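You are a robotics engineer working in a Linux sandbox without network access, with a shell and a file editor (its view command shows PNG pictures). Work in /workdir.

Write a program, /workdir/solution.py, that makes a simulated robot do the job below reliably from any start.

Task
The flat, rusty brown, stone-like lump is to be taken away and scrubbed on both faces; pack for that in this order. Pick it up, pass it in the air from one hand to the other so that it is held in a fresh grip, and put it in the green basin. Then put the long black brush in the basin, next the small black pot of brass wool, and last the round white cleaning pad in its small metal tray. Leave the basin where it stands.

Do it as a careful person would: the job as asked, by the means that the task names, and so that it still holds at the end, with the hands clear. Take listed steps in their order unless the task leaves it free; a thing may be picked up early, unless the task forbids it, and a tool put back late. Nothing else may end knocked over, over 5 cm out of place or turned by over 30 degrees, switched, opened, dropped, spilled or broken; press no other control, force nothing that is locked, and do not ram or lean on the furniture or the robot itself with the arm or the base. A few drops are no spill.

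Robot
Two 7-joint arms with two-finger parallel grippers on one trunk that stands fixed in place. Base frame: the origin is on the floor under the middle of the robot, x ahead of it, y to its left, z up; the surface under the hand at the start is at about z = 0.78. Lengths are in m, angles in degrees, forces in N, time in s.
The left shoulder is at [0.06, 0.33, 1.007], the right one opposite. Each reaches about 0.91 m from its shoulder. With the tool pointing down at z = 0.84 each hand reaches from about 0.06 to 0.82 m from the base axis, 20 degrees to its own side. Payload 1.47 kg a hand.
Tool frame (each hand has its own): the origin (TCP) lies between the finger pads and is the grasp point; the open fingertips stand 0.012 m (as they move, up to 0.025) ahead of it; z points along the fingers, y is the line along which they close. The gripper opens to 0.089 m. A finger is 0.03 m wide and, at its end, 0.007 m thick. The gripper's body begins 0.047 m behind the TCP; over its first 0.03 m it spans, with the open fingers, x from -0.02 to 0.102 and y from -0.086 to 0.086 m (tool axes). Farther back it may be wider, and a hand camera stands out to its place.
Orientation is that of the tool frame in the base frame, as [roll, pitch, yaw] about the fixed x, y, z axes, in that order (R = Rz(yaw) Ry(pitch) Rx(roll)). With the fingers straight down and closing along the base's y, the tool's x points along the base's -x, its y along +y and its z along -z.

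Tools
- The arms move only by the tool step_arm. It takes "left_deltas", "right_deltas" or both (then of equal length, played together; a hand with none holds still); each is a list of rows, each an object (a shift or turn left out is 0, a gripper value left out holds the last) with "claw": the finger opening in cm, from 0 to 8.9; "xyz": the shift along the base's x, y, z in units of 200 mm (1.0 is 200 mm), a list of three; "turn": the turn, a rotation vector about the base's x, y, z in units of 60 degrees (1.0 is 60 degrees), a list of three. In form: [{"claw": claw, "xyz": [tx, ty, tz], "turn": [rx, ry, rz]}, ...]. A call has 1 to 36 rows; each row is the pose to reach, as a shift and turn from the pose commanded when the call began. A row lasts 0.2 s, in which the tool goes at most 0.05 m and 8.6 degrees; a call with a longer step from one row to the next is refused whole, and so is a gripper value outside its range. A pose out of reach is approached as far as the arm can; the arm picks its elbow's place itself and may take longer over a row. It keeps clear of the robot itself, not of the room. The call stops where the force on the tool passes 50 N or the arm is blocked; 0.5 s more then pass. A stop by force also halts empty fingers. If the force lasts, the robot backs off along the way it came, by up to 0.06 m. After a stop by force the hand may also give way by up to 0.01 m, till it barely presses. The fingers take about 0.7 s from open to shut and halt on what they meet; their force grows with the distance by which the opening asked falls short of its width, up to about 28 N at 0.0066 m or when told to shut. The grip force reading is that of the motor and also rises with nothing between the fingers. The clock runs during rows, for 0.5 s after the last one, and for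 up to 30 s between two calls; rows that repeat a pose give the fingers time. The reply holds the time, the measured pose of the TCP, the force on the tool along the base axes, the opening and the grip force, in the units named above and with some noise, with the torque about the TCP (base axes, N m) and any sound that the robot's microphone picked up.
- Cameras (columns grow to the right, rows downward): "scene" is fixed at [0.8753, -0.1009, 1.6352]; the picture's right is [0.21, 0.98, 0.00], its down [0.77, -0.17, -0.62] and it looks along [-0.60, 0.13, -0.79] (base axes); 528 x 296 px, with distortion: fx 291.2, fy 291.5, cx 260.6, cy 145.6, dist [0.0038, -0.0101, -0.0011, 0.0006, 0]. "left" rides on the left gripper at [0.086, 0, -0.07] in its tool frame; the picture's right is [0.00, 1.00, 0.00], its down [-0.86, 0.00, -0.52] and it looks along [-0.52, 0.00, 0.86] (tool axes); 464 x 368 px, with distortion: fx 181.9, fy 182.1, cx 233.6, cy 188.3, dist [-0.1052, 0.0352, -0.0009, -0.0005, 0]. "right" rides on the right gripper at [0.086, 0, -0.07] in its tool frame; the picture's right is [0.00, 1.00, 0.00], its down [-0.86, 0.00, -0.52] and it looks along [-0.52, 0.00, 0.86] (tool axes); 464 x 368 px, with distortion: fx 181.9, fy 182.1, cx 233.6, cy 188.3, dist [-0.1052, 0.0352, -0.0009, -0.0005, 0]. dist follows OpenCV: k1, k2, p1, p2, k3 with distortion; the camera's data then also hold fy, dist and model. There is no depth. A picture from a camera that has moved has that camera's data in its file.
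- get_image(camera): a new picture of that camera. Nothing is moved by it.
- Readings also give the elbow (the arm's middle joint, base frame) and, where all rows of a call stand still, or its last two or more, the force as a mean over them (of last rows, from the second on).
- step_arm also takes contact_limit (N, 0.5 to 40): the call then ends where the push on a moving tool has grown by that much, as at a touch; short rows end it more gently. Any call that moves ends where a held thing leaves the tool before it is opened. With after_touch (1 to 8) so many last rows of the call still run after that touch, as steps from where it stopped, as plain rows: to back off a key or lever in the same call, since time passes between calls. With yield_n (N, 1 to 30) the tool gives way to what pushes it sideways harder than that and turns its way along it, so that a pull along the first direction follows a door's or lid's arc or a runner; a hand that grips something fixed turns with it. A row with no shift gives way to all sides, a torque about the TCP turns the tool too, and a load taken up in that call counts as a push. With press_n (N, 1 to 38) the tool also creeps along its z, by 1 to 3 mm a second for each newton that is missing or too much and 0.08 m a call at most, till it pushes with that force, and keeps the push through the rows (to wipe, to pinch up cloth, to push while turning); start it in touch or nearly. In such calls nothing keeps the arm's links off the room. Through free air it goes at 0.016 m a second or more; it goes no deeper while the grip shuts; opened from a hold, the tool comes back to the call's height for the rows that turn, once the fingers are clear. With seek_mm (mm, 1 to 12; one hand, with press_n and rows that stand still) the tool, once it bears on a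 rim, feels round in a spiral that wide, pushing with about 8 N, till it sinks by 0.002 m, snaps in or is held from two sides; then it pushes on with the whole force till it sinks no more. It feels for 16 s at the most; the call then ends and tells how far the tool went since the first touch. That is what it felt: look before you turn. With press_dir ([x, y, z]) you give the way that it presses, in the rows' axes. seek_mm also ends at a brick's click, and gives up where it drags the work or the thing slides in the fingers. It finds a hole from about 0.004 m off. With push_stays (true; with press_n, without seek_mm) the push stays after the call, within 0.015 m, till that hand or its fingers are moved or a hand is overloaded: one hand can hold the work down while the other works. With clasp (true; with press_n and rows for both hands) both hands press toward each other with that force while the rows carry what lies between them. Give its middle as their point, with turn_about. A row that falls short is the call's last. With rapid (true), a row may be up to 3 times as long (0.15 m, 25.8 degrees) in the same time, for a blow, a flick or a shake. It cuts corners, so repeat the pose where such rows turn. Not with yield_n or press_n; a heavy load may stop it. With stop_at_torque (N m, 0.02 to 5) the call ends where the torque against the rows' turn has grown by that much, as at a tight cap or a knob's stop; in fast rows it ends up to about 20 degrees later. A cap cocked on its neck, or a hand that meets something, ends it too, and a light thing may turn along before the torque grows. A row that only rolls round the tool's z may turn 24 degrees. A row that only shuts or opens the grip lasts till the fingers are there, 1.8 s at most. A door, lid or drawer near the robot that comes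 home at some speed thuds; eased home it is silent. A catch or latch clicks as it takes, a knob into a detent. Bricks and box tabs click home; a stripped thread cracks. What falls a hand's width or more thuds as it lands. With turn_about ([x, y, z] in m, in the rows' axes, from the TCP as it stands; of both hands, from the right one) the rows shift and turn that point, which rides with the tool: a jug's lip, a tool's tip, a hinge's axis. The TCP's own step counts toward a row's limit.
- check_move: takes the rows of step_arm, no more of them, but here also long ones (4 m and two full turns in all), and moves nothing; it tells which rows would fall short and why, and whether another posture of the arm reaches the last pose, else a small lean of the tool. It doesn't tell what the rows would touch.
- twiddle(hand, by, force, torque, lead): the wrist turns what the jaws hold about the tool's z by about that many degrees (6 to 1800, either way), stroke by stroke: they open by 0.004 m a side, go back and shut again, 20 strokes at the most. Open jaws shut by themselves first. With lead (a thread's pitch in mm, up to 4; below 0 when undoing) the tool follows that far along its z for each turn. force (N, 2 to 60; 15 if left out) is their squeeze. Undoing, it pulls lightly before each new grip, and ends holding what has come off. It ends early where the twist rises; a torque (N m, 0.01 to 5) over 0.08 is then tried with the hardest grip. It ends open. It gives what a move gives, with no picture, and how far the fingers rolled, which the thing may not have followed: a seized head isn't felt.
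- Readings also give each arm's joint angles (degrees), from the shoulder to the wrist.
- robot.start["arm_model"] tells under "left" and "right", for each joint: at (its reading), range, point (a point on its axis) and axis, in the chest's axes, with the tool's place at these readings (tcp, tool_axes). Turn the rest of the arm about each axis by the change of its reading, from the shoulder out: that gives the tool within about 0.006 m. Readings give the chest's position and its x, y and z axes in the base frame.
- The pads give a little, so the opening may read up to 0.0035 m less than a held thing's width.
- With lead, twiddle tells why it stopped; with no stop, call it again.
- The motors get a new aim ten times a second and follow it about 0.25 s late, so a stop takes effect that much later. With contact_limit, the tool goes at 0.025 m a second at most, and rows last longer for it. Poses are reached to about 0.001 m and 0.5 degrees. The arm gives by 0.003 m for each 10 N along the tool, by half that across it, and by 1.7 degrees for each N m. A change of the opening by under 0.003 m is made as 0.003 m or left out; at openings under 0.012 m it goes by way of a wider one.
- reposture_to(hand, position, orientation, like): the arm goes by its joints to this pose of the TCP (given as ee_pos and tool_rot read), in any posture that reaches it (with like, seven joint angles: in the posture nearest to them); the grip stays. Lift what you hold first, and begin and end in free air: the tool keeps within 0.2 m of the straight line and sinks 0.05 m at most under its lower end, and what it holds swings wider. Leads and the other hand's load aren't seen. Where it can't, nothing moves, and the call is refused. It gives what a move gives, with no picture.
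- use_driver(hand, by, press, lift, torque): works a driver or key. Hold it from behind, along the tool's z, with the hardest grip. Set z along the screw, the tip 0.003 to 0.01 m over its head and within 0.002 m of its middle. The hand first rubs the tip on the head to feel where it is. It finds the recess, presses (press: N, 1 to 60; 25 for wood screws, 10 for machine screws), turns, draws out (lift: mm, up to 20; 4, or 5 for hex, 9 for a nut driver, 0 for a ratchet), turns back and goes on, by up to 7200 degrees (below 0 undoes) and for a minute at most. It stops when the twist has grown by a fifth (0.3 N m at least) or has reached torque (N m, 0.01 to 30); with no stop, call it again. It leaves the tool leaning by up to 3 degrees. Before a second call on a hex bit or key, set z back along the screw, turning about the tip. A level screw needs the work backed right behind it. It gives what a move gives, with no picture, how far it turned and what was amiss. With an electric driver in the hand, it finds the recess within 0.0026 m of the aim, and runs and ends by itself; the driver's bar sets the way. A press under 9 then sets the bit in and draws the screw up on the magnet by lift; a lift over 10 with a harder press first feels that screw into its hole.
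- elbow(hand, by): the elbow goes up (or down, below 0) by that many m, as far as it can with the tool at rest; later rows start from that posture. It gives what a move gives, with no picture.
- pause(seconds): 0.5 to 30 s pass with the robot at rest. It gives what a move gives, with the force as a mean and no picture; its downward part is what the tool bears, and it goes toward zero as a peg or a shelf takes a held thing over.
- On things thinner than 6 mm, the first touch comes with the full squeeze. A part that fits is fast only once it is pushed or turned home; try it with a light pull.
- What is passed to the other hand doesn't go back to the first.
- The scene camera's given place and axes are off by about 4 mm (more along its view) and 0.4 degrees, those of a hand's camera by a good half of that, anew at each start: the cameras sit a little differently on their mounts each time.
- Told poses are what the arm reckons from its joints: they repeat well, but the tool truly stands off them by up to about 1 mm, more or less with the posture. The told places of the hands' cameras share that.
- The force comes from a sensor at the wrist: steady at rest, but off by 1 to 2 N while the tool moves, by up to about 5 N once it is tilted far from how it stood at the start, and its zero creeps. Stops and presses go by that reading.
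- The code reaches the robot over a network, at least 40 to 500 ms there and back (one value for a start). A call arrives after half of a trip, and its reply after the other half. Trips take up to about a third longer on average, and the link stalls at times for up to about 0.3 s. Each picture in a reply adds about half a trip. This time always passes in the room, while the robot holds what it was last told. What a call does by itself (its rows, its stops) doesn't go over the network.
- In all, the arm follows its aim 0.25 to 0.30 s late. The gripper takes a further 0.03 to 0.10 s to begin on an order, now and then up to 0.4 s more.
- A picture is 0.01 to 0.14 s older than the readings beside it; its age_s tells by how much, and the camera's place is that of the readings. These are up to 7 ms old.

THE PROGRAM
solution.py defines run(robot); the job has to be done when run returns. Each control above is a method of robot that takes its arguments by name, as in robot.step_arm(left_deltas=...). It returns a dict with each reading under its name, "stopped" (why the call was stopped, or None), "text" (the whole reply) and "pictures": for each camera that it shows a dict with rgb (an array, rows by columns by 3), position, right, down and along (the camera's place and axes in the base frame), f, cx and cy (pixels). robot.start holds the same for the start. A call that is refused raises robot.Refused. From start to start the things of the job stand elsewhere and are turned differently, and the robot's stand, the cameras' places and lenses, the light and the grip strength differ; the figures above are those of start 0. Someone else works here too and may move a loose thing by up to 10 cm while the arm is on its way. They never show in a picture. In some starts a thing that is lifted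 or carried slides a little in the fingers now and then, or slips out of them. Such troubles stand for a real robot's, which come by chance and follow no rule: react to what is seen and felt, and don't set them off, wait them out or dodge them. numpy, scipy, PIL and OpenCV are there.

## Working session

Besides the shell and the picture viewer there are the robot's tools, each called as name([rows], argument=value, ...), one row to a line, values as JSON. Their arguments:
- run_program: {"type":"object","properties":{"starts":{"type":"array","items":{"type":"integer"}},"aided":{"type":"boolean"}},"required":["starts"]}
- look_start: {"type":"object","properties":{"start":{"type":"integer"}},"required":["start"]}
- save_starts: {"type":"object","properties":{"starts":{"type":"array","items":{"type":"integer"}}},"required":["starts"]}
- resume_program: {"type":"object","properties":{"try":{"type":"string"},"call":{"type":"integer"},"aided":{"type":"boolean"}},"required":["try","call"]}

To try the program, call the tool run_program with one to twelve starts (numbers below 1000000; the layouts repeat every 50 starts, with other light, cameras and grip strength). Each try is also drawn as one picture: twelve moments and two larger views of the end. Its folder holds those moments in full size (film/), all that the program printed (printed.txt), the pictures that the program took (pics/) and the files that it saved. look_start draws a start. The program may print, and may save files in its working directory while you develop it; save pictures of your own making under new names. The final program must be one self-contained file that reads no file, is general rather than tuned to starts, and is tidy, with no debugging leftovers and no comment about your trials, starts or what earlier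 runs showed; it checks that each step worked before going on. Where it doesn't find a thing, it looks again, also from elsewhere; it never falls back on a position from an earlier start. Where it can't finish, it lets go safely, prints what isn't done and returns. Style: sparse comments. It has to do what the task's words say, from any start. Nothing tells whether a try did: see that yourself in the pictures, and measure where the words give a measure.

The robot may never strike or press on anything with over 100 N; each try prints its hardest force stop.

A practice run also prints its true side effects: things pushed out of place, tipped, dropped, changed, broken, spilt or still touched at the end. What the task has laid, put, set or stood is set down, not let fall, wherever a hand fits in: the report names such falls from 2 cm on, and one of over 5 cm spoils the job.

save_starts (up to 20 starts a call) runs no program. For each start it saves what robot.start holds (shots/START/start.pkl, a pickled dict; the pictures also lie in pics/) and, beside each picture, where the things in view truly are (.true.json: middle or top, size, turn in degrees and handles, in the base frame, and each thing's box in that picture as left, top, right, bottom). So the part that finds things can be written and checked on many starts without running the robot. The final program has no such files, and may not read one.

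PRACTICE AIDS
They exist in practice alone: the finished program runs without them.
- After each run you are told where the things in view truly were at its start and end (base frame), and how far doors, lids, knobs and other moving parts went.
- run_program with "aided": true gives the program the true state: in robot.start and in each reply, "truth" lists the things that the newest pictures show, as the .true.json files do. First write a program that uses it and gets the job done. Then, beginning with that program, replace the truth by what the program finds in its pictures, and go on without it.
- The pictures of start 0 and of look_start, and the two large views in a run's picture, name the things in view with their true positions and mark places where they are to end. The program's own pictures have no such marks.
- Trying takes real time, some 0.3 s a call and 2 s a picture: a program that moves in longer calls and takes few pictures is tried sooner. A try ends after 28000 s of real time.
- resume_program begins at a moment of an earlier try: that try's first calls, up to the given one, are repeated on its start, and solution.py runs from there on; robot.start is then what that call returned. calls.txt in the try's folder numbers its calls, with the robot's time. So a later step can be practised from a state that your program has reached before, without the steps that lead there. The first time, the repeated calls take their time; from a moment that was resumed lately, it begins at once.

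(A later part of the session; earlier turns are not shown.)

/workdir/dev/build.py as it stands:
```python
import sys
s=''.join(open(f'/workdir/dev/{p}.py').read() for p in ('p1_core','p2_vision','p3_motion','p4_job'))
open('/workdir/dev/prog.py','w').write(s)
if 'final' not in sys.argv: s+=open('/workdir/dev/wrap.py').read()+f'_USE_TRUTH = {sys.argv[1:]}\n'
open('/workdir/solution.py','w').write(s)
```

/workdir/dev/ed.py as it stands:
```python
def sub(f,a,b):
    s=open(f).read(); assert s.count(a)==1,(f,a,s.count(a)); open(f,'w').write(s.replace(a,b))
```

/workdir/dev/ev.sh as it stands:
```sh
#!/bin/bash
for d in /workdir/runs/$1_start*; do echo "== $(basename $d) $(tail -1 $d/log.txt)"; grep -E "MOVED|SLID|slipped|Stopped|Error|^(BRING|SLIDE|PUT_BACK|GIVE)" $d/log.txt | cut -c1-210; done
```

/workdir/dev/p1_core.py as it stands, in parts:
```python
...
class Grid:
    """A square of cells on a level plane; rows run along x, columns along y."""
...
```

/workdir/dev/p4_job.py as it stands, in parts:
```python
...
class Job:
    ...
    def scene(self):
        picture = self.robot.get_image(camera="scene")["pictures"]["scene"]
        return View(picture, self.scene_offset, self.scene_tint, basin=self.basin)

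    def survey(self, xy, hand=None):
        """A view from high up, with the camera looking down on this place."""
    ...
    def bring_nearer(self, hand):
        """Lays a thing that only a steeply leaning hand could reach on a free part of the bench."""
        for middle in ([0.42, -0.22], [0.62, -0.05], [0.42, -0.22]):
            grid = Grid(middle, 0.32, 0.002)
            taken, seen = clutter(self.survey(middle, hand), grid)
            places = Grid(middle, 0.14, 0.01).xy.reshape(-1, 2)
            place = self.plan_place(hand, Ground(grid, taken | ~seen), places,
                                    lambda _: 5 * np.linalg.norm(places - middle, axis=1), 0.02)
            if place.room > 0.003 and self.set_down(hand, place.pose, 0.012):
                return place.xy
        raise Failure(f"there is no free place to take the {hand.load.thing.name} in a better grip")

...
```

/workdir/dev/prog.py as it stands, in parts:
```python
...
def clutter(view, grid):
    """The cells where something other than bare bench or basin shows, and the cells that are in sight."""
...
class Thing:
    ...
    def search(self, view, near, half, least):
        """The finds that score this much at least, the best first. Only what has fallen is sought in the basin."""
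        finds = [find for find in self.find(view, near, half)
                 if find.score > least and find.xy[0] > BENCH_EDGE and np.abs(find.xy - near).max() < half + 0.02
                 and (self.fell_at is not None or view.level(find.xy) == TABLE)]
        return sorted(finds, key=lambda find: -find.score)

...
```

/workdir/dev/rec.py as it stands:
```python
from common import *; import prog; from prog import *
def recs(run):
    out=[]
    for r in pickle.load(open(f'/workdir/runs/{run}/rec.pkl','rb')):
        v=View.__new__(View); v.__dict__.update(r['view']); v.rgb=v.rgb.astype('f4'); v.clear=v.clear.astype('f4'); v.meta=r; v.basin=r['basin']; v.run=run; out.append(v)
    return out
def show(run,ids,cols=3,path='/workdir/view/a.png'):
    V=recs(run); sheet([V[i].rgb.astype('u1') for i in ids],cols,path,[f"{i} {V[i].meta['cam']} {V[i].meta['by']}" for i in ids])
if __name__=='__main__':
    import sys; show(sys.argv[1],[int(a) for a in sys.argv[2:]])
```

View /workdir/view/a.png

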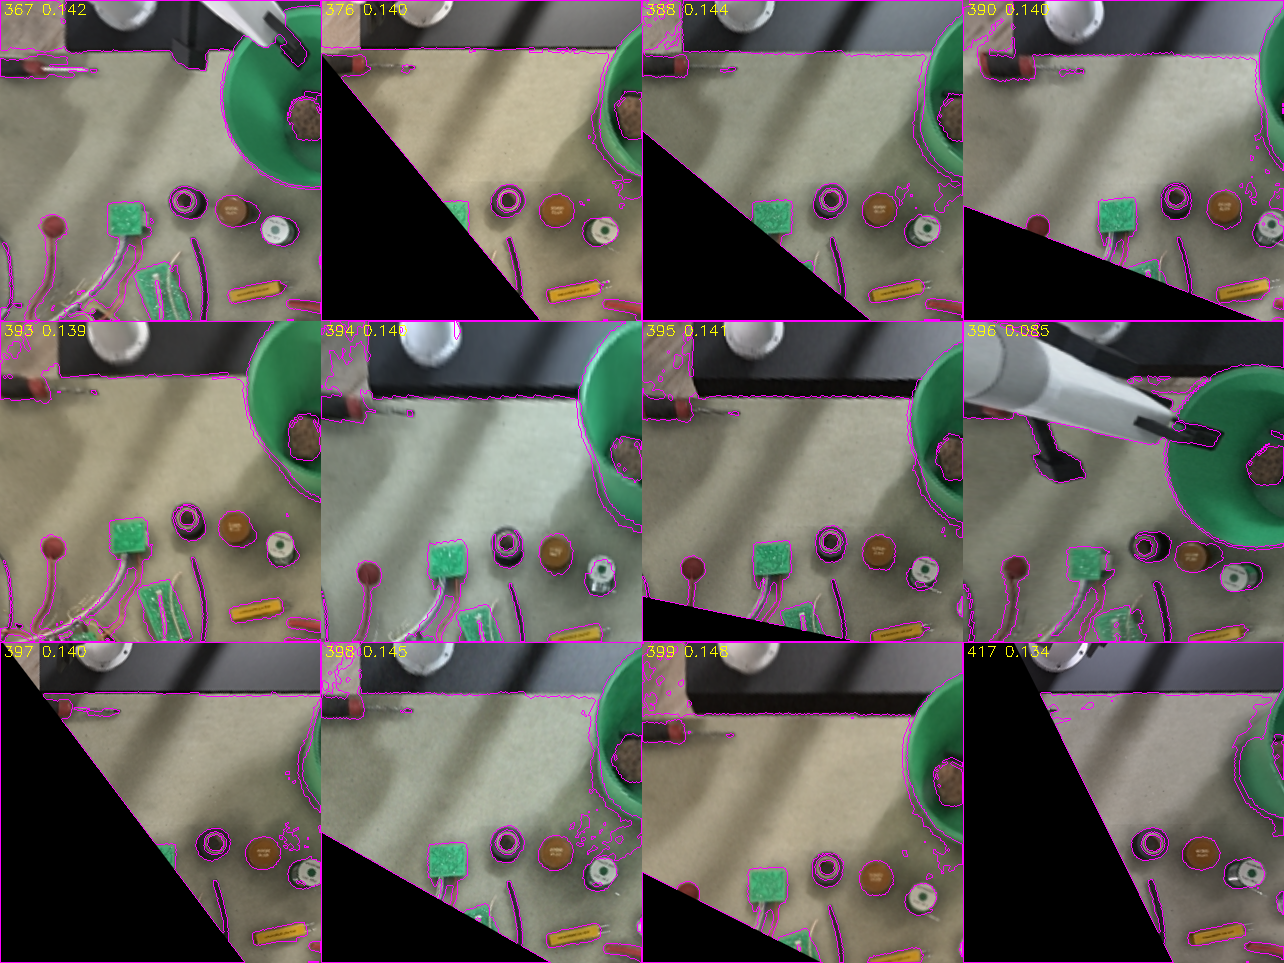

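```bash
cd /workdir/dev; python - <<'E'
from ed import sub
sub('p4_job.py','''        for middle in ([0.42, -0.22], [0.62, -0.05], [0.42, -0.22]):
            grid = Grid(middle, 0.32, 0.002)
            taken, seen = clutter(self.survey(middle, hand), grid)
''','''        for k, middle in enumerate(([0.42, -0.22], [0.42, -0.22], [0.62, -0.05])):
            grid = Grid(middle, 0.32, 0.002)
            taken, seen = clutter(self.survey(middle, hand) if k else self.scene(), grid)
''')
E
python build.py; python rec.py 037_start419 26 27; grep -h "FELL" ../runs/0*/log.txt | python -c "
import sys,re,collections
c=collections.defaultdict(list)
for l in sys.stdin:
    m=re.search(r\"'name': '([^']*)'.*'tilt': ([0-9.]+)\",l)
    if m: c[m.group(1)].append(int(float(m.group(2))))
for k,v in c.items(): print(k,sorted(v))"
cd ../runs; for n in "cleaning pad" "pot of brass wool" "black brush" "rusty lump"; do echo -n "$n: "; for f in 0[1-3]*/log.txt; do awk -v n="$n" 'index($0,"the " n " slipped")==1{f=1} f&&index($0,"  find " n)==1&&/tilt/{print $NF; f=0}' $f; done | sort -n | tr '\n' ' '; echo; done
```

```text
flux brush [0, 0, 9, 60, 90, 90, 90, 95, 96, 174, 174, 176]
brass wool tip cleaner [0, 0, 0, 0, 23, 86, 180, 180]
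alcohol pad [0, 0, 0, 0, 0, 60]
rusty scrap iron lump [18, 20, 180, 180, 180, 180]
cleaning pad: 0 0 0 0 0 0 85 
pot of brass wool: 0 0 0 0 
black brush: 0 0 0 20 
rusty lump: 0 0 0 0 0 0 0 0 0 0 0 0 0 0 0 0 0 0 0 0 0 0 180 180 
```

View /workdir/view/a.png

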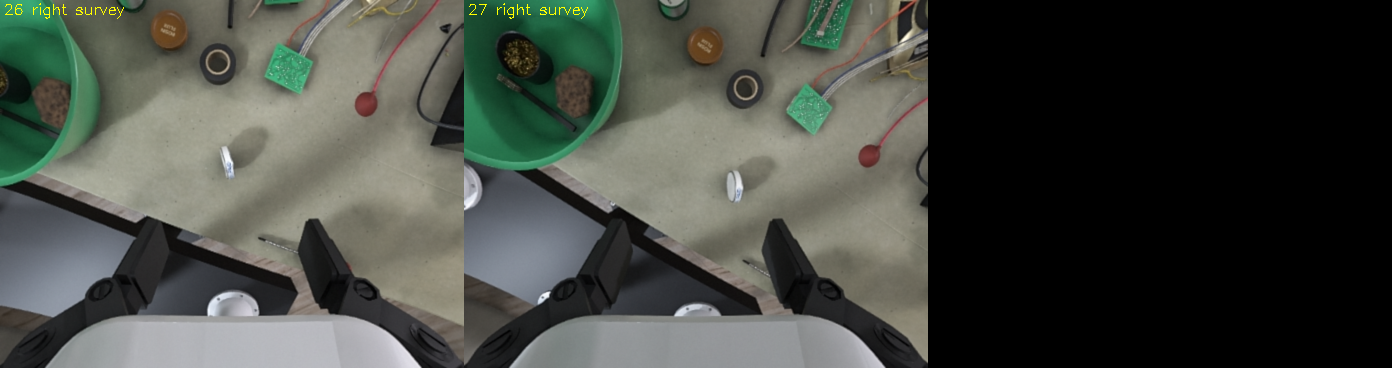

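run_program(starts=[519,544,504,400,401,402,403,405,406,407,408,410], aided=true)

```text
start 519: the program ran to its end; ended at 352 s after 150 calls; force stops 0; side effects: none; picture: runs/038_start519/film.png
truly, at the start (base frame, m): rusty scrap iron lump middle [0.287, -0.169, 0.792], turned -171.0 degrees; basin top [0.39, 0.18, 0.784], turned 90.0 degrees; flux brush middle [0.67, 0.035, 0.789], turned 94.0 degrees; brass wool tip cleaner middle [0.621, 0.189, 0.795], turned -106.0 degrees; alcohol pad middle [0.913, 0.188, 0.787], turned 13.0 degrees; basin middle [0.39, 0.18, 0.833], turned 90.0 degrees; insulating tape middle [0.55, -0.115, 0.789], turned 90.0 degrees; lid middle [0.57, -0.02, 0.798], turned 90.0 degrees; solder reel middle [0.616, 0.077, 0.794], turned 70.0 degrees; soldering iron middle [0.623, 0.28, 0.825], turned -180.0 degrees; rosin tin middle [0.57, -0.02, 0.79], turned 90.0 degrees; tube neck board middle [0.585, -0.231, 0.789], turned 90.0 degrees; soldering iron stand middle [0.63, 0.28, 0.807], turned 90.0 degrees
truly, at the end (base frame, m): rusty scrap iron lump middle [0.39, 0.127, 0.796], turned 32.0 degrees; basin top [0.39, 0.18, 0.784], turned 90.0 degrees; flux brush middle [0.335, 0.184, 0.793], turned 86.0 degrees; brass wool tip cleaner middle [0.389, 0.229, 0.799], turned -86.0 degrees; alcohol pad middle [0.453, 0.191, 0.791], turned 136.0 degrees; cross screwdriver middle [0.28, -0.4, 0.795], turned 90.0 degrees; soldering station middle [0.594, 0.43, 0.83], turned 90.0 degrees; soldering station plug middle [0.57, 0.703, 0.88], turned 0.0 degrees; basin middle [0.39, 0.18, 0.833], turned 90.0 degrees; soldering station cord middle [0.564, 0.61, 0.794]; anode cap middle [0.595, -0.395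, 0.787], turned 90.0 degrees
truly, parts that move: soldering station switch turns from -12 (shut) to 12 (open) degrees: -12 at the start, -12 to -12 on the way, -12 at the end; temperature dial turns from 0 (shut) to 270 (open) degrees: 0 at the start, 0 to 0 on the way, 0 at the end; lighter lever slides from 0 (shut) to 3 (open) mm: -0 at the start, -0 to -0 on the way, -0 at the end
All four things are in the basin.
cpu 13 s pics 32 calls 150

start 544: the program ran to its end; ended at 356 s after 138 calls; force stops 0; side effects: none; picture: runs/038_start544/film.png
truly, at the start (base frame, m): rusty scrap iron lump middle [0.425, -0.091, 0.792], turned 86.0 degrees; basin top [0.39, 0.13, 0.784], turned 90.0 degrees; flux brush middle [0.67, -0.015, 0.789], turned 94.0 degrees; brass wool tip cleaner middle [0.655, 0.139, 0.795], turned 23.0 degrees; alcohol pad middle [0.914, 0.135, 0.787], turned -3.0 degrees; basin middle [0.39, 0.13, 0.833], turned 90.0 degrees; soldering iron middle [0.623, 0.23, 0.825], turned -180.0 degrees; insulating tape middle [0.55, -0.165, 0.789], turned 90.0 degrees; lid middle [0.57, -0.07, 0.798], turned 90.0 degrees; soldering station middle [0.594, 0.38, 0.83], turned 90.0 degrees; solder reel middle [0.616, 0.027, 0.794], turned 70.0 degrees
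truly, at the end (base frame, m): rusty scrap iron lump middle [0.394, 0.075, 0.796], turned 34.0 degrees; basin top [0.39, 0.13, 0.784], turned 90.0 degrees; flux brush middle [0.338, 0.13, 0.793], turned 88.0 degrees; brass wool tip cleaner middle [0.388, 0.176, 0.799], turned 61.0 degrees; alcohol pad middle [0.459, 0.141, 0.791], turned 119.0 degrees; cross screwdriver middle [0.28, -0.45, 0.795], turned 90.0 degrees; soldering station plug middle [0.57, 0.653, 0.88], turned 0.0 degrees; soldering station middle [0.594, 0.38, 0.83], turned 90.0 degrees; soldering station cord middle [0.564, 0.56, 0.794]; anode cap middle [0.595, -0.445, 0.787], turned 90.0 degrees; basin middle [0.39, 0.13, 0.833], turned 90.0 degrees; tube neck board middle [0.585, -0.281, 0.789], turned 90.0 degrees
truly, parts that move: soldering station switch turns from -12 (shut) to 12 (open) degrees: -12 at the start, -12 to -12 on the way, -12 at the end; temperature dial turns from 0 (shut) to 270 (open) degrees: 0 at the start, 0 to 0 on the way, 0 at the end; lighter lever slides from 0 (shut) to 3 (open) mm: -0 at the start, -0 to -0 on the way, -0 at the end
All four things are in the basin.
cpu 12 s pics 29 calls 138

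start 504: the program ran to its end; ended at 385 s after 145 calls; force stops 0; side effects: none; picture: runs/038_start504/film.png
truly, at the start (base frame, m): rusty scrap iron lump middle [0.366, -0.123, 0.792], turned -6.0 degrees; basin top [0.34, 0.13, 0.784], turned 90.0 degrees; flux brush middle [0.836, 0.127, 0.789], turned 64.0 degrees; brass wool tip cleaner middle [0.54, 0.13, 0.795], turned 90.0 degrees; alcohol pad middle [0.66, 0.107, 0.787], turned -145.0 degrees; basin middle [0.34, 0.13, 0.833], turned 90.0 degrees; soldering iron middle [0.573, 0.23, 0.825], turned -180.0 degrees; lid middle [0.52, -0.07, 0.798], turned 90.0 degrees; soldering station middle [0.544, 0.38, 0.83], turned 90.0 degrees; insulating tape middle [0.5, -0.165, 0.789], turned 90.0 degrees; rosin tin middle [0.52, -0.07, 0.79], turned 90.0 degrees; soldering iron stand middle [0.58, 0.23, 0.807], turned 90.0 degrees; solder reel middle [0.566, 0.027, 0.794], turned 70.0 degrees
truly, at the end (base frame, m): rusty scrap iron lump middle [0.335, 0.078, 0.796], turned -21.0 degrees; basin top [0.34, 0.13, 0.784], turned 90.0 degrees; flux brush middle [0.289, 0.144, 0.793], turned 74.0 degrees; brass wool tip cleaner middle [0.35, 0.18, 0.799], turned 43.0 degrees; alcohol pad middle [0.41, 0.135, 0.791], turned 59.0 degrees; cross screwdriver middle [0.23, -0.45, 0.795], turned 90.0 degrees; soldering station plug middle [0.52, 0.653, 0.88], turned 0.0 degrees; soldering station middle [0.544, 0.38, 0.83], turned 90.0 degrees; soldering station cord middle [0.514, 0.56, 0.794]; anode cap middle [0.545, -0.445, 0.787], turned 90.0 degrees; degaussing lead middle [0.599, -0.556, 0.8]; temperature dial middle [0.619, 0.398, 0.813], turned to 0.0 degrees (shut 0.0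, open 270.0); tube neck board middle [0.535, -0.281, 0.789], turned 90.0 degrees; basin middle [0.34, 0.13, 0.833], turned 90.0 degrees
truly, parts that move: temperature dial turns from 0 (shut) to 270 (open) degrees: 0 at the start, 0 to 0 on the way, 0 at the end; soldering station switch turns from -12 (shut) to 12 (open) degrees: -12 at the start, -12 to -12 on the way, -12 at the end; lighter lever slides from 0 (shut) to 3 (open) mm: -0 at the start, -0 to -0 on the way, -0 at the end
All four things are in the basin.
cpu 14 s pics 31 calls 145

start 400: the program ran to its end; ended at 266 s after 121 calls; force stops 0; side effects: none; picture: runs/038_start400/film.png
truly, at the start (base frame, m): rusty scrap iron lump middle [0.31, -0.211, 0.792], turned -61.0 degrees; basin top [0.34, 0.13, 0.784], turned 90.0 degrees; flux brush middle [0.62, -0.015, 0.789], turned 94.0 degrees; brass wool tip cleaner middle [0.54, 0.13, 0.795], turned 90.0 degrees; alcohol pad middle [0.616, 0.123, 0.787], turned 86.0 degrees; basin middle [0.34, 0.13, 0.833], turned 90.0 degrees; soldering iron middle [0.573, 0.23, 0.825], turned -180.0 degrees; insulating tape middle [0.5, -0.165, 0.789], turned 90.0 degrees; solder reel middle [0.566, 0.028, 0.794], turned 70.0 degrees; lid middle [0.52, -0.07, 0.798], turned 90.0 degrees; soldering iron stand middle [0.58, 0.23, 0.807], turned 90.0 degrees; soldering station middle [0.544, 0.38, 0.83], turned 90.0 degrees; rosin tin middle [0.52, -0.07, 0.79], turned 90.0 degrees; tube neck board middle [0.535, -0.281, 0.789], turned 90.0 degrees; soldering station switch middle [0.611, 0.344, 0.814], turned to -12.0 degrees (shut -12.0, open 12.0)
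truly, at the end (base frame, m): rusty scrap iron lump middle [0.343, 0.075, 0.796], turned -146.0 degrees; basin top [0.34, 0.13, 0.784], turned 90.0 degrees; flux brush middle [0.288, 0.135, 0.793], turned 85.0 degrees; brass wool tip cleaner middle [0.341, 0.178, 0.799], turned 77.0 degrees; alcohol pad middle [0.409, 0.142, 0.791], turned -63.0 degrees; cross screwdriver middle [0.23, -0.45, 0.795], turned 90.0 degrees; soldering station plug middle [0.52, 0.653, 0.88], turned 0.0 degrees; soldering station middle [0.544, 0.38, 0.83], turned 90.0 degrees; soldering station cord middle [0.514, 0.56, 0.794]; anode cap middle [0.545, -0.445, 0.787], turned 90.0 degrees; temperature dial middle [0.618, 0.398, 0.813], turned to 0.0 degrees (shut 0.0, open 270.0); tube neck board middle [0.535, -0.281, 0.789], turned 90.0 degrees; soldering station switch middle [0.611, 0.344, 0.814], turned to -12.0 degrees (shut -12.0, open 12.0); basin middle [0.34, 0.13, 0.833], turned 90.0 degrees
truly, parts that move: soldering station switch turns from -12 (shut) to 12 (open) degrees: -12 at the start, -12 to -12 on the way, -12 at the end; temperature dial turns from 0 (shut) to 270 (open) degrees: 0 at the start, 0 to 0 on the way, 0 at the end
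All four things are in the basin.
cpu 11 s pics 27 calls 121

start 401: the program ran to its end; ended at 288 s after 112 calls; force stops 0; side effects: none; picture: runs/038_start401/film.png
truly, at the start (base frame, m): rusty scrap iron lump middle [0.38, -0.234, 0.792], turned -173.0 degrees; basin top [0.34, 0.13, 0.784], turned 90.0 degrees; flux brush middle [0.62, -0.015, 0.789], turned 94.0 degrees; brass wool tip cleaner middle [0.54, 0.13, 0.795], turned 90.0 degrees; alcohol pad middle [0.649, 0.125, 0.787], turned -25.0 degrees; lid middle [0.52, -0.07, 0.798], turned 90.0 degrees; insulating tape middle [0.5, -0.165, 0.789], turned 90.0 degrees; basin middle [0.34, 0.13, 0.833], turned 90.0 degrees; solder reel middle [0.566, 0.027, 0.794], turned 70.0 degrees; tube neck board middle [0.535, -0.281, 0.789], turned 90.0 degrees; soldering iron middle [0.573, 0.23, 0.825], turned -180.0 degrees
truly, at the end (base frame, m): rusty scrap iron lump middle [0.341, 0.075, 0.796], turned 29.0 degrees; basin top [0.34, 0.13, 0.784], turned 90.0 degrees; flux brush middle [0.288, 0.133, 0.793], turned 84.0 degrees; brass wool tip cleaner middle [0.339, 0.176, 0.799], turned 84.0 degrees; alcohol pad middle [0.405, 0.145, 0.791], turned -167.0 degrees; cross screwdriver middle [0.23, -0.45, 0.795], turned 90.0 degrees; soldering station plug middle [0.52, 0.653, 0.88], turned 0.0 degrees; soldering station middle [0.544, 0.38, 0.83], turned 90.0 degrees; soldering station cord middle [0.514, 0.56, 0.794]; anode cap middle [0.545, -0.445, 0.787], turned 90.0 degrees; degaussing lead middle [0.599, -0.556, 0.8]; tube screw middle [0.57, -0.682, 0.837], turned 99.0 degrees; temperature dial middle [0.619, 0.398, 0.813], turned to 0.0 degrees (shut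 0.0, open 270.0); tube neck board middle [0.535, -0.281, 0.789], turned 90.0 degrees; soldering station switch middle [0.611, 0.344, 0.814], turned to -12.0 degrees (shut -12.0, open 12.0); basin middle [0.34, 0.13, 0.833], turned 90.0 degrees
truly, parts that move: temperature dial turns from 0 (shut) to 270 (open) degrees: 0 at the start, 0 to 0 on the way, 0 at the end; soldering station switch turns from -12 (shut) to 12 (open) degrees: -12 at the start, -12 to -12 on the way, -12 at the end
All four things are in the basin.
cpu 10 s pics 24 calls 112

start 402: the program ran to its end; ended at 278 s after 112 calls; force stops 0; side effects: none; picture: runs/038_start402/film.png
truly, at the start (base frame, m): rusty scrap iron lump middle [0.29, -0.208, 0.792], turned 68.0 degrees; basin top [0.34, 0.13, 0.784], turned 90.0 degrees; flux brush middle [0.62, -0.015, 0.789], turned 94.0 degrees; brass wool tip cleaner middle [0.54, 0.13, 0.795], turned 90.0 degrees; alcohol pad middle [0.64, 0.127, 0.787], turned 41.0 degrees; insulating tape middle [0.5, -0.165, 0.789], turned 90.0 degrees; lid middle [0.52, -0.07, 0.798], turned 90.0 degrees; tube neck board middle [0.535, -0.281, 0.789], turned 90.0 degrees; basin middle [0.34, 0.13, 0.833], turned 90.0 degrees; solder reel middle [0.566, 0.028, 0.794], turned 70.0 degrees
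truly, at the end (base frame, m): rusty scrap iron lump middle [0.343, 0.081, 0.796], turned -143.0 degrees; basin top [0.34, 0.13, 0.784], turned 90.0 degrees; flux brush middle [0.289, 0.133, 0.793], turned 84.0 degrees; brass wool tip cleaner middle [0.342, 0.176, 0.799], turned 64.0 degrees; alcohol pad middle [0.41, 0.141, 0.791], turned -105.0 degrees; cross screwdriver middle [0.23, -0.45, 0.795], turned 90.0 degrees; soldering station plug middle [0.52, 0.653, 0.88], turned 0.0 degrees; soldering station middle [0.544, 0.38, 0.83], turned 90.0 degrees; soldering station cord middle [0.514, 0.56, 0.794]; anode cap middle [0.545, -0.445, 0.787], turned 90.0 degrees; degaussing lead middle [0.599, -0.556, 0.8]; temperature dial middle [0.618, 0.398, 0.813], turned to 0.0 degrees (shut 0.0, open 270.0); tube neck board middle [0.535, -0.281, 0.789], turned 90.0 degrees; soldering station switch middle [0.611, 0.344, 0.814], turned to -12.0 degrees (shut -12.0, open 12.0); basin middle [0.34, 0.13, 0.833], turned 90.0 degrees
truly, parts that move: temperature dial turns from 0 (shut) to 270 (open) degrees: 0 at the start, 0 to 0 on the way, 0 at the end; soldering station switch turns from -12 (shut) to 12 (open) degrees: -12 at the start, -12 to -12 on the way, -12 at the end; lighter lever slides from 0 (shut) to 3 (open) mm: -0 at the start, -0 to -0 on the way, -0 at the end
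All four things are in the basin.
cpu 10 s pics 24 calls 112

start 403: the program ran to its end; ended at 294 s after 112 calls; force stops 0; side effects: none; picture: runs/038_start403/film.png
truly, at the start (base frame, m): rusty scrap iron lump middle [0.295, -0.236, 0.792], turned 25.0 degrees; basin top [0.34, 0.13, 0.784], turned 90.0 degrees; flux brush middle [0.62, -0.015, 0.789], turned 94.0 degrees; brass wool tip cleaner middle [0.54, 0.13, 0.795], turned 90.0 degrees; alcohol pad middle [0.642, 0.141, 0.787], turned -15.0 degrees; lid middle [0.52, -0.07, 0.798], turned 90.0 degrees; insulating tape middle [0.5, -0.165, 0.789], turned 90.0 degrees; basin middle [0.34, 0.13, 0.833], turned 90.0 degrees; solder reel middle [0.566, 0.028, 0.794], turned 70.0 degrees; tube neck board middle [0.535, -0.281, 0.789], turned 90.0 degrees
truly, at the end (base frame, m): rusty scrap iron lump middle [0.343, 0.079, 0.796], turned -143.0 degrees; basin top [0.34, 0.13, 0.784], turned 90.0 degrees; flux brush middle [0.29, 0.134, 0.793], turned 85.0 degrees; brass wool tip cleaner middle [0.344, 0.179, 0.799], turned 65.0 degrees; alcohol pad middle [0.409, 0.13, 0.791], turned -141.0 degrees; cross screwdriver middle [0.23, -0.45, 0.795], turned 90.0 degrees; soldering station plug middle [0.52, 0.653, 0.88], turned 0.0 degrees; soldering station middle [0.544, 0.38, 0.83], turned 90.0 degrees; soldering station cord middle [0.514, 0.56, 0.794]; anode cap middle [0.545, -0.445, 0.787], turned 90.0 degrees; temperature dial middle [0.618, 0.398, 0.813], turned to 0.0 degrees (shut 0.0, open 270.0); tube neck board middle [0.535, -0.281, 0.789], turned 90.0 degrees; soldering station switch middle [0.611, 0.344, 0.814], turned to -12.0 degrees (shut -12.0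, open 12.0); basin middle [0.34, 0.13, 0.833], turned 90.0 degrees
truly, parts that move: temperature dial turns from 0 (shut) to 270 (open) degrees: 0 at the start, 0 to 0 on the way, 0 at the end; soldering station switch turns from -12 (shut) to 12 (open) degrees: -12 at the start, -12 to -12 on the way, -12 at the end; lighter lever slides from 0 (shut) to 3 (open) mm: -0 at the start, -0 to -0 on the way, -0 at the end
All four things are in the basin.
cpu 10 s pics 24 calls 112

start 405: the program ran to its end; ended at 278 s after 114 calls; force stops 0; side effects: none; picture: runs/038_start405/film.png
truly, at the start (base frame, m): rusty scrap iron lump middle [0.337, -0.315, 0.792], turned 149.0 degrees; basin top [0.34, 0.13, 0.784], turned 90.0 degrees; flux brush middle [0.333, -0.141, 0.789], turned -171.0 degrees; brass wool tip cleaner middle [0.54, 0.13, 0.795], turned 90.0 degrees; alcohol pad middle [0.655, 0.133, 0.787], turned -164.0 degrees; basin middle [0.34, 0.13, 0.833], turned 90.0 degrees; insulating tape middle [0.5, -0.165, 0.789], turned 90.0 degrees; lid middle [0.52, -0.07, 0.798], turned 90.0 degrees; rosin tin middle [0.52, -0.07, 0.79], turned 90.0 degrees; tube neck board middle [0.535, -0.281, 0.789], turned 90.0 degrees; solder reel middle [0.566, 0.027, 0.794], turned 70.0 degrees; soldering iron middle [0.573, 0.23, 0.825], turned -180.0 degrees
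truly, at the end (base frame, m): rusty scrap iron lump middle [0.339, 0.08, 0.796], turned 35.0 degrees; basin top [0.34, 0.13, 0.784], turned 90.0 degrees; flux brush middle [0.285, 0.135, 0.793], turned 84.0 degrees; brass wool tip cleaner middle [0.343, 0.177, 0.799], turned 43.0 degrees; alcohol pad middle [0.41, 0.139, 0.791], turned 61.0 degrees; cross screwdriver middle [0.23, -0.45, 0.795], turned 90.0 degrees; soldering station plug middle [0.52, 0.653, 0.88], turned 0.0 degrees; soldering station middle [0.544, 0.38, 0.83], turned 90.0 degrees; soldering station cord middle [0.514, 0.56, 0.794]; anode cap middle [0.545, -0.445, 0.787], turned 90.0 degrees; temperature dial middle [0.619, 0.398, 0.813], turned to 0.0 degrees (shut 0.0, open 270.0); tube neck board middle [0.535, -0.281, 0.789], turned 90.0 degrees; basin middle [0.34, 0.13, 0.833], turned 90.0 degrees
truly, parts that move: temperature dial turns from 0 (shut) to 270 (open) degrees: 0 at the start, 0 to 0 on the way, 0 at the end; soldering station switch turns from -12 (shut) to 12 (open) degrees: -12 at the start, -12 to -12 on the way, -12 at the end
All four things are in the basin.
cpu 11 s pics 25 calls 114

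start 406: the program ran to its end; ended at 302 s after 113 calls; force stops 0; side effects: none; picture: runs/038_start406/film.png
truly, at the start (base frame, m): rusty scrap iron lump middle [0.352, -0.345, 0.792], turned -56.0 degrees; basin top [0.34, 0.13, 0.784], turned 90.0 degrees; flux brush middle [0.62, -0.015, 0.789], turned 94.0 degrees; brass wool tip cleaner middle [0.54, 0.13, 0.795], turned 90.0 degrees; alcohol pad middle [0.625, 0.14, 0.787], turned 90.0 degrees; basin middle [0.34, 0.13, 0.833], turned 90.0 degrees; soldering iron middle [0.573, 0.23, 0.825], turned -180.0 degrees; soldering station middle [0.544, 0.38, 0.83], turned 90.0 degrees; insulating tape middle [0.5, -0.165, 0.789], turned 90.0 degrees; lid middle [0.52, -0.07, 0.798], turned 90.0 degrees; soldering iron stand middle [0.58, 0.23, 0.807], turned 90.0 degrees; solder reel middle [0.566, 0.028, 0.794], turned 70.0 degrees; rosin tin middle [0.52, -0.07, 0.79], turned 90.0 degrees; tube neck board middle [0.535, -0.281, 0.789], turned 90.0 degrees; soldering station switch middle [0.611, 0.344, 0.814], turned to -12.0 degrees (shut -12.0, open 12.0)
truly, at the end (base frame, m): rusty scrap iron lump middle [0.343, 0.08, 0.796], turned -140.0 degrees; basin top [0.34, 0.13, 0.784], turned 90.0 degrees; flux brush middle [0.29, 0.134, 0.793], turned 84.0 degrees; brass wool tip cleaner middle [0.343, 0.179, 0.799], turned 85.0 degrees; alcohol pad middle [0.409, 0.134, 0.791], turned -126.0 degrees; cross screwdriver middle [0.23, -0.45, 0.795], turned 90.0 degrees; soldering station middle [0.544, 0.38, 0.83], turned 90.0 degrees; soldering station cord middle [0.514, 0.56, 0.794]; anode cap middle [0.545, -0.445, 0.787], turned 90.0 degrees; degaussing lead middle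 [0.599, -0.556, 0.8]; tube screw middle [0.571, -0.682, 0.837], turned 99.0 degrees; temperature dial middle [0.618, 0.398, 0.813], turned to 0.0 degrees (shut 0.0, open 270.0); tube neck board middle [0.535, -0.281, 0.789], turned 90.0 degrees; soldering station switch middle [0.611, 0.344, 0.814], turned to -12.0 degrees (shut -12.0, open 12.0); basin middle [0.34, 0.13, 0.833], turned 90.0 degrees
truly, parts that move: soldering station switch turns from -12 (shut) to 12 (open) degrees: -12 at the start, -12 to -12 on the way, -12 at the end; temperature dial turns from 0 (shut) to 270 (open) degrees: 0 at the start, 0 to 0 on the way, 0 at the end
All four things are in the basin.
cpu 10 s pics 25 calls 113

start 407: the program ran to its end; ended at 273 s after 112 calls; force stops 0; side effects: none; picture: runs/038_start407/film.png
truly, at the start (base frame, m): rusty scrap iron lump middle [0.287, -0.108, 0.792], turned -60.0 degrees; basin top [0.34, 0.18, 0.784], turned 90.0 degrees; flux brush middle [0.62, 0.035, 0.789], turned 94.0 degrees; brass wool tip cleaner middle [0.54, 0.18, 0.795], turned 90.0 degrees; alcohol pad middle [0.649, 0.163, 0.787], turned 93.0 degrees; insulating tape middle [0.5, -0.115, 0.789], turned 90.0 degrees; lid middle [0.52, -0.02, 0.798], turned 90.0 degrees; basin middle [0.34, 0.18, 0.833], turned 90.0 degrees; rosin tin middle [0.52, -0.02, 0.79], turned 90.0 degrees; tube neck board middle [0.535, -0.231, 0.789], turned 90.0 degrees; solder reel middle [0.566, 0.077, 0.794], turned 70.0 degrees
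truly, at the end (base frame, m): rusty scrap iron lump middle [0.343, 0.13, 0.796], turned -140.0 degrees; basin top [0.34, 0.18, 0.784], turned 90.0 degrees; flux brush middle [0.288, 0.186, 0.793], turned 81.0 degrees; brass wool tip cleaner middle [0.343, 0.227, 0.799], turned 62.0 degrees; alcohol pad middle [0.409, 0.191, 0.791], turned -116.0 degrees; cross screwdriver middle [0.23, -0.4, 0.795], turned 90.0 degrees; soldering station middle [0.544, 0.43, 0.83], turned 90.0 degrees; soldering station cord middle [0.514, 0.61, 0.794]; anode cap middle [0.545, -0.395, 0.787], turned 90.0 degrees; basin middle [0.34, 0.18, 0.833], turned 90.0 degrees; degaussing lead middle [0.599, -0.506, 0.8]; soldering iron middle [0.573, 0.28, 0.825], turned -180.0 degrees; tube neck board middle [0.535, -0.231, 0.789], turned 90.0 degrees
truly, parts that move: lighter lever slides from 0 (shut) to 3 (open) mm: -0 at the start, -0 to -0 on the way, -0 at the end; soldering station switch turns from -12 (shut) to 12 (open) degrees: -12 at the start, -12 to -12 on the way, -12 at the end; temperature dial turns from 0 (shut) to 270 (open) degrees: 0 at the start, 0 to 0 on the way, 0 at the end
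All four things are in the basin.
cpu 10 s pics 24 calls 112

start 408: the program ran to its end; ended at 313 s after 123 calls; force stops 0; side effects: none; picture: runs/038_start408/film.png
truly, at the start (base frame, m): rusty scrap iron lump middle [0.316, -0.242, 0.792], turned -24.0 degrees; basin top [0.34, 0.18, 0.784], turned 90.0 degrees; flux brush middle [0.62, 0.035, 0.789], turned 94.0 degrees; brass wool tip cleaner middle [0.54, 0.18, 0.795], turned 90.0 degrees; alcohol pad middle [0.663, 0.184, 0.787], turned -69.0 degrees; basin middle [0.34, 0.18, 0.833], turned 90.0 degrees; soldering iron middle [0.573, 0.28, 0.825], turned -180.0 degrees; solder reel middle [0.566, 0.077, 0.794], turned 70.0 degrees; soldering station middle [0.544, 0.43, 0.83], turned 90.0 degrees; soldering iron stand middle [0.58, 0.28, 0.807], turned 90.0 degrees; insulating tape middle [0.5, -0.115, 0.789], turned 90.0 degrees; lid middle [0.52, -0.02, 0.798], turned 90.0 degrees; rosin tin middle [0.52, -0.02, 0.79], turned 90.0 degrees
truly, at the end (base frame, m): rusty scrap iron lump middle [0.343, 0.132, 0.796], turned -142.0 degrees; basin top [0.34, 0.18, 0.784], turned 90.0 degrees; flux brush middle [0.289, 0.188, 0.793], turned 82.0 degrees; brass wool tip cleaner middle [0.344, 0.228, 0.799], turned 36.0 degrees; alcohol pad middle [0.411, 0.192, 0.791], turned 133.0 degrees; cross screwdriver middle [0.23, -0.4, 0.795], turned 90.0 degrees; soldering station middle [0.544, 0.43, 0.83], turned 90.0 degrees; soldering station cord middle [0.514, 0.61, 0.794]; anode cap middle [0.545, -0.395, 0.787], turned 90.0 degrees; tube screw middle [0.57, -0.632, 0.837], turned 99.0 degrees; basin middle [0.34, 0.18, 0.833], turned 90.0 degrees; degaussing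 lead middle [0.599, -0.506, 0.8]; temperature dial middle [0.619, 0.448, 0.813], turned to 0.0 degrees (shut 0.0, open 270.0); soldering station switch middle [0.611, 0.394, 0.814], turned to -12.0 degrees (shut -12.0, open 12.0); soldering iron middle [0.573, 0.28, 0.825], turned -180.0 degrees; tube neck board middle [0.535, -0.231, 0.789], turned 90.0 degrees
truly, parts that move: temperature dial turns from 0 (shut) to 270 (open) degrees: 0 at the start, 0 to 0 on the way, 0 at the end; soldering station switch turns from -12 (shut) to 12 (open) degrees: -12 at the start, -12 to -12 on the way, -12 at the end
All four things are in the basin.
cpu 11 s pics 28 calls 123

start 410: the program ran to its end; ended at 254 s after 109 calls; force stops 0; side effects: none; picture: runs/038_start410/film.png
truly, at the start (base frame, m): rusty scrap iron lump middle [0.374, -0.065, 0.792], turned -87.0 degrees; basin top [0.34, 0.18, 0.784], turned 90.0 degrees; flux brush middle [0.62, 0.035, 0.789], turned 94.0 degrees; brass wool tip cleaner middle [0.54, 0.18, 0.795], turned 90.0 degrees; alcohol pad middle [0.625, 0.19, 0.787], turned 90.0 degrees; basin middle [0.34, 0.18, 0.833], turned 90.0 degrees; soldering station middle [0.544, 0.43, 0.83], turned 90.0 degrees; soldering iron middle [0.573, 0.28, 0.825], turned -180.0 degrees; soldering iron stand middle [0.58, 0.28, 0.807], turned 90.0 degrees; soldering station switch middle [0.611, 0.394, 0.814], turned to -12.0 degrees (shut -12.0, open 12.0); lid middle [0.52, -0.02, 0.798], turned 90.0 degrees; solder reel middle [0.566, 0.078, 0.794], turned 70.0 degrees; insulating tape middle [0.5, -0.115, 0.789], turned 90.0 degrees; temperature dial middle [0.618, 0.448, 0.813], turned to 0.0 degrees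 (shut 0.0, open 270.0); rosin tin middle [0.52, -0.02, 0.79], turned 90.0 degrees
truly, at the end (base frame, m): rusty scrap iron lump middle [0.345, 0.132, 0.796], turned -142.0 degrees; basin top [0.34, 0.18, 0.784], turned 90.0 degrees; flux brush middle [0.289, 0.188, 0.793], turned 81.0 degrees; brass wool tip cleaner middle [0.344, 0.227, 0.799], turned 81.0 degrees; alcohol pad middle [0.411, 0.191, 0.791], turned -28.0 degrees; cross screwdriver middle [0.23, -0.4, 0.795], turned 90.0 degrees; soldering station middle [0.544, 0.43, 0.83], turned 90.0 degrees; soldering station plug middle [0.52, 0.703, 0.88], turned 0.0 degrees; soldering station cord middle [0.514, 0.61, 0.794]; anode cap middle [0.545, -0.395, 0.787], turned 90.0 degrees; basin middle [0.34, 0.18, 0.833], turned 90.0 degrees; temperature dial middle [0.618, 0.448, 0.813], turned to 0.0 degrees (shut 0.0, open 270.0); soldering station switch middle [0.611, 0.394, 0.814], turned to -12.0 degrees (shut -12.0, open 12.0); soldering iron middle [0.573, 0.28, 0.825], turned -180.0 degrees; tube neck board middle [0.535, -0.231, 0.789], turned 90.0 degrees
truly, parts that move: soldering station switch turns from -12 (shut) to 12 (open) degrees: -12 at the start, -12 to -12 on the way, -12 at the end; temperature dial turns from 0 (shut) to 270 (open) degrees: 0 at the start, 0 to 0 on the way, 0 at the end; lighter lever slides from 0 (shut) to 3 (open) mm: -0 at the start, -0 to -0 on the way, -0 at the end
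All four things are in the basin.
cpu 9 s pics 24 calls 109
```

```bash
cd /workdir/dev; mkdir -p bak8; cp p?_*.py bak8/; ./ev.sh 038 | grep -v "neck board\|battery" | cut -c1-160
```

```text
== 038_start400 cpu 11 s pics 27 calls 121
  SLID call 34 t 71-74 left rusty lump [0.0, 0.0, 14.0] -> [-0.0, -0.0, 19.0] tilt 15 -> 42 z 0.953 w 0.0236 
  MOVED call 74 brass wool tip cleaner [0.54, 0.13, 0.795] -> [0.51, 0.086, 0.795] d 0.053 yaw 90.0 -> 92.0 tilt 0
  SLID call 89 t 190-192 left pot of brass wool [5.0, 1.0, 20.0] -> [5.0, 0.0, 17.0] tilt 0 -> 3 z 0.917 w 0.066 
== 038_start401 cpu 10 s pics 24 calls 112
  SLID call 102 t 252-257 left cleaning pad [-1.0, -0.0, 16.0] -> [-1.0, -0.0, 13.0] tilt 0 -> 1 z 0.921 w 0.0544 
== 038_start402 cpu 10 s pics 24 calls 112
== 038_start403 cpu 10 s pics 24 calls 112
== 038_start405 cpu 11 s pics 25 calls 114
== 038_start406 cpu 10 s pics 25 calls 113
== 038_start407 cpu 10 s pics 24 calls 112
== 038_start408 cpu 11 s pics 28 calls 123
  MOVED call 77 brass wool tip cleaner [0.54, 0.18, 0.795] -> [0.588, 0.153, 0.795] d 0.055 yaw 90.0 -> 94.0 tilt 0
== 038_start410 cpu 9 s pics 24 calls 109
== 038_start504 cpu 14 s pics 31 calls 145
  MOVED call 11 rusty scrap iron lump [0.366, -0.123, 0.792] -> [0.395, -0.041, 0.792] d 0.087 yaw -6.0 -> -9.0 tilt 0
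BRING_NEARER black brush
  SLID call 92 t 244-250 left black brush [34.0, -1.0, 18.0] -> [35.0, -0.0, 20.0] tilt 1 -> 2 z 0.975 w 0.012 
  SLID call 135 t 348-354 left cleaning pad [-1.0, -2.0, 17.0] -> [-3.0, -0.0, 16.0] tilt 0 -> 0 z 0.918 w 0.0547 
== 038_start519 cpu 13 s pics 32 calls 150
  SLID call 88 t 198-202 left pot of brass wool [-3.0, 0.0, 17.0] -> [-2.0, 1.0, 16.0] tilt 0 -> 3 z 0.919 w 0.0657 
BRING_NEARER cleaning pad
  MOVED call 126 alcohol pad [0.419, -0.22, 0.787] -> [0.391, -0.264, 0.787] d 0.052 yaw -122.0 -> -122.0 tilt 0
== 038_start544 cpu 12 s pics 29 calls 138
BRING_NEARER cleaning pad
  SLID call 129 t 324-331 left cleaning pad [-4.0, 1.0, 16.0] -> [-2.0, 1.0, 17.0] tilt 0 -> 0 z 0.918 w 0.0548 
```

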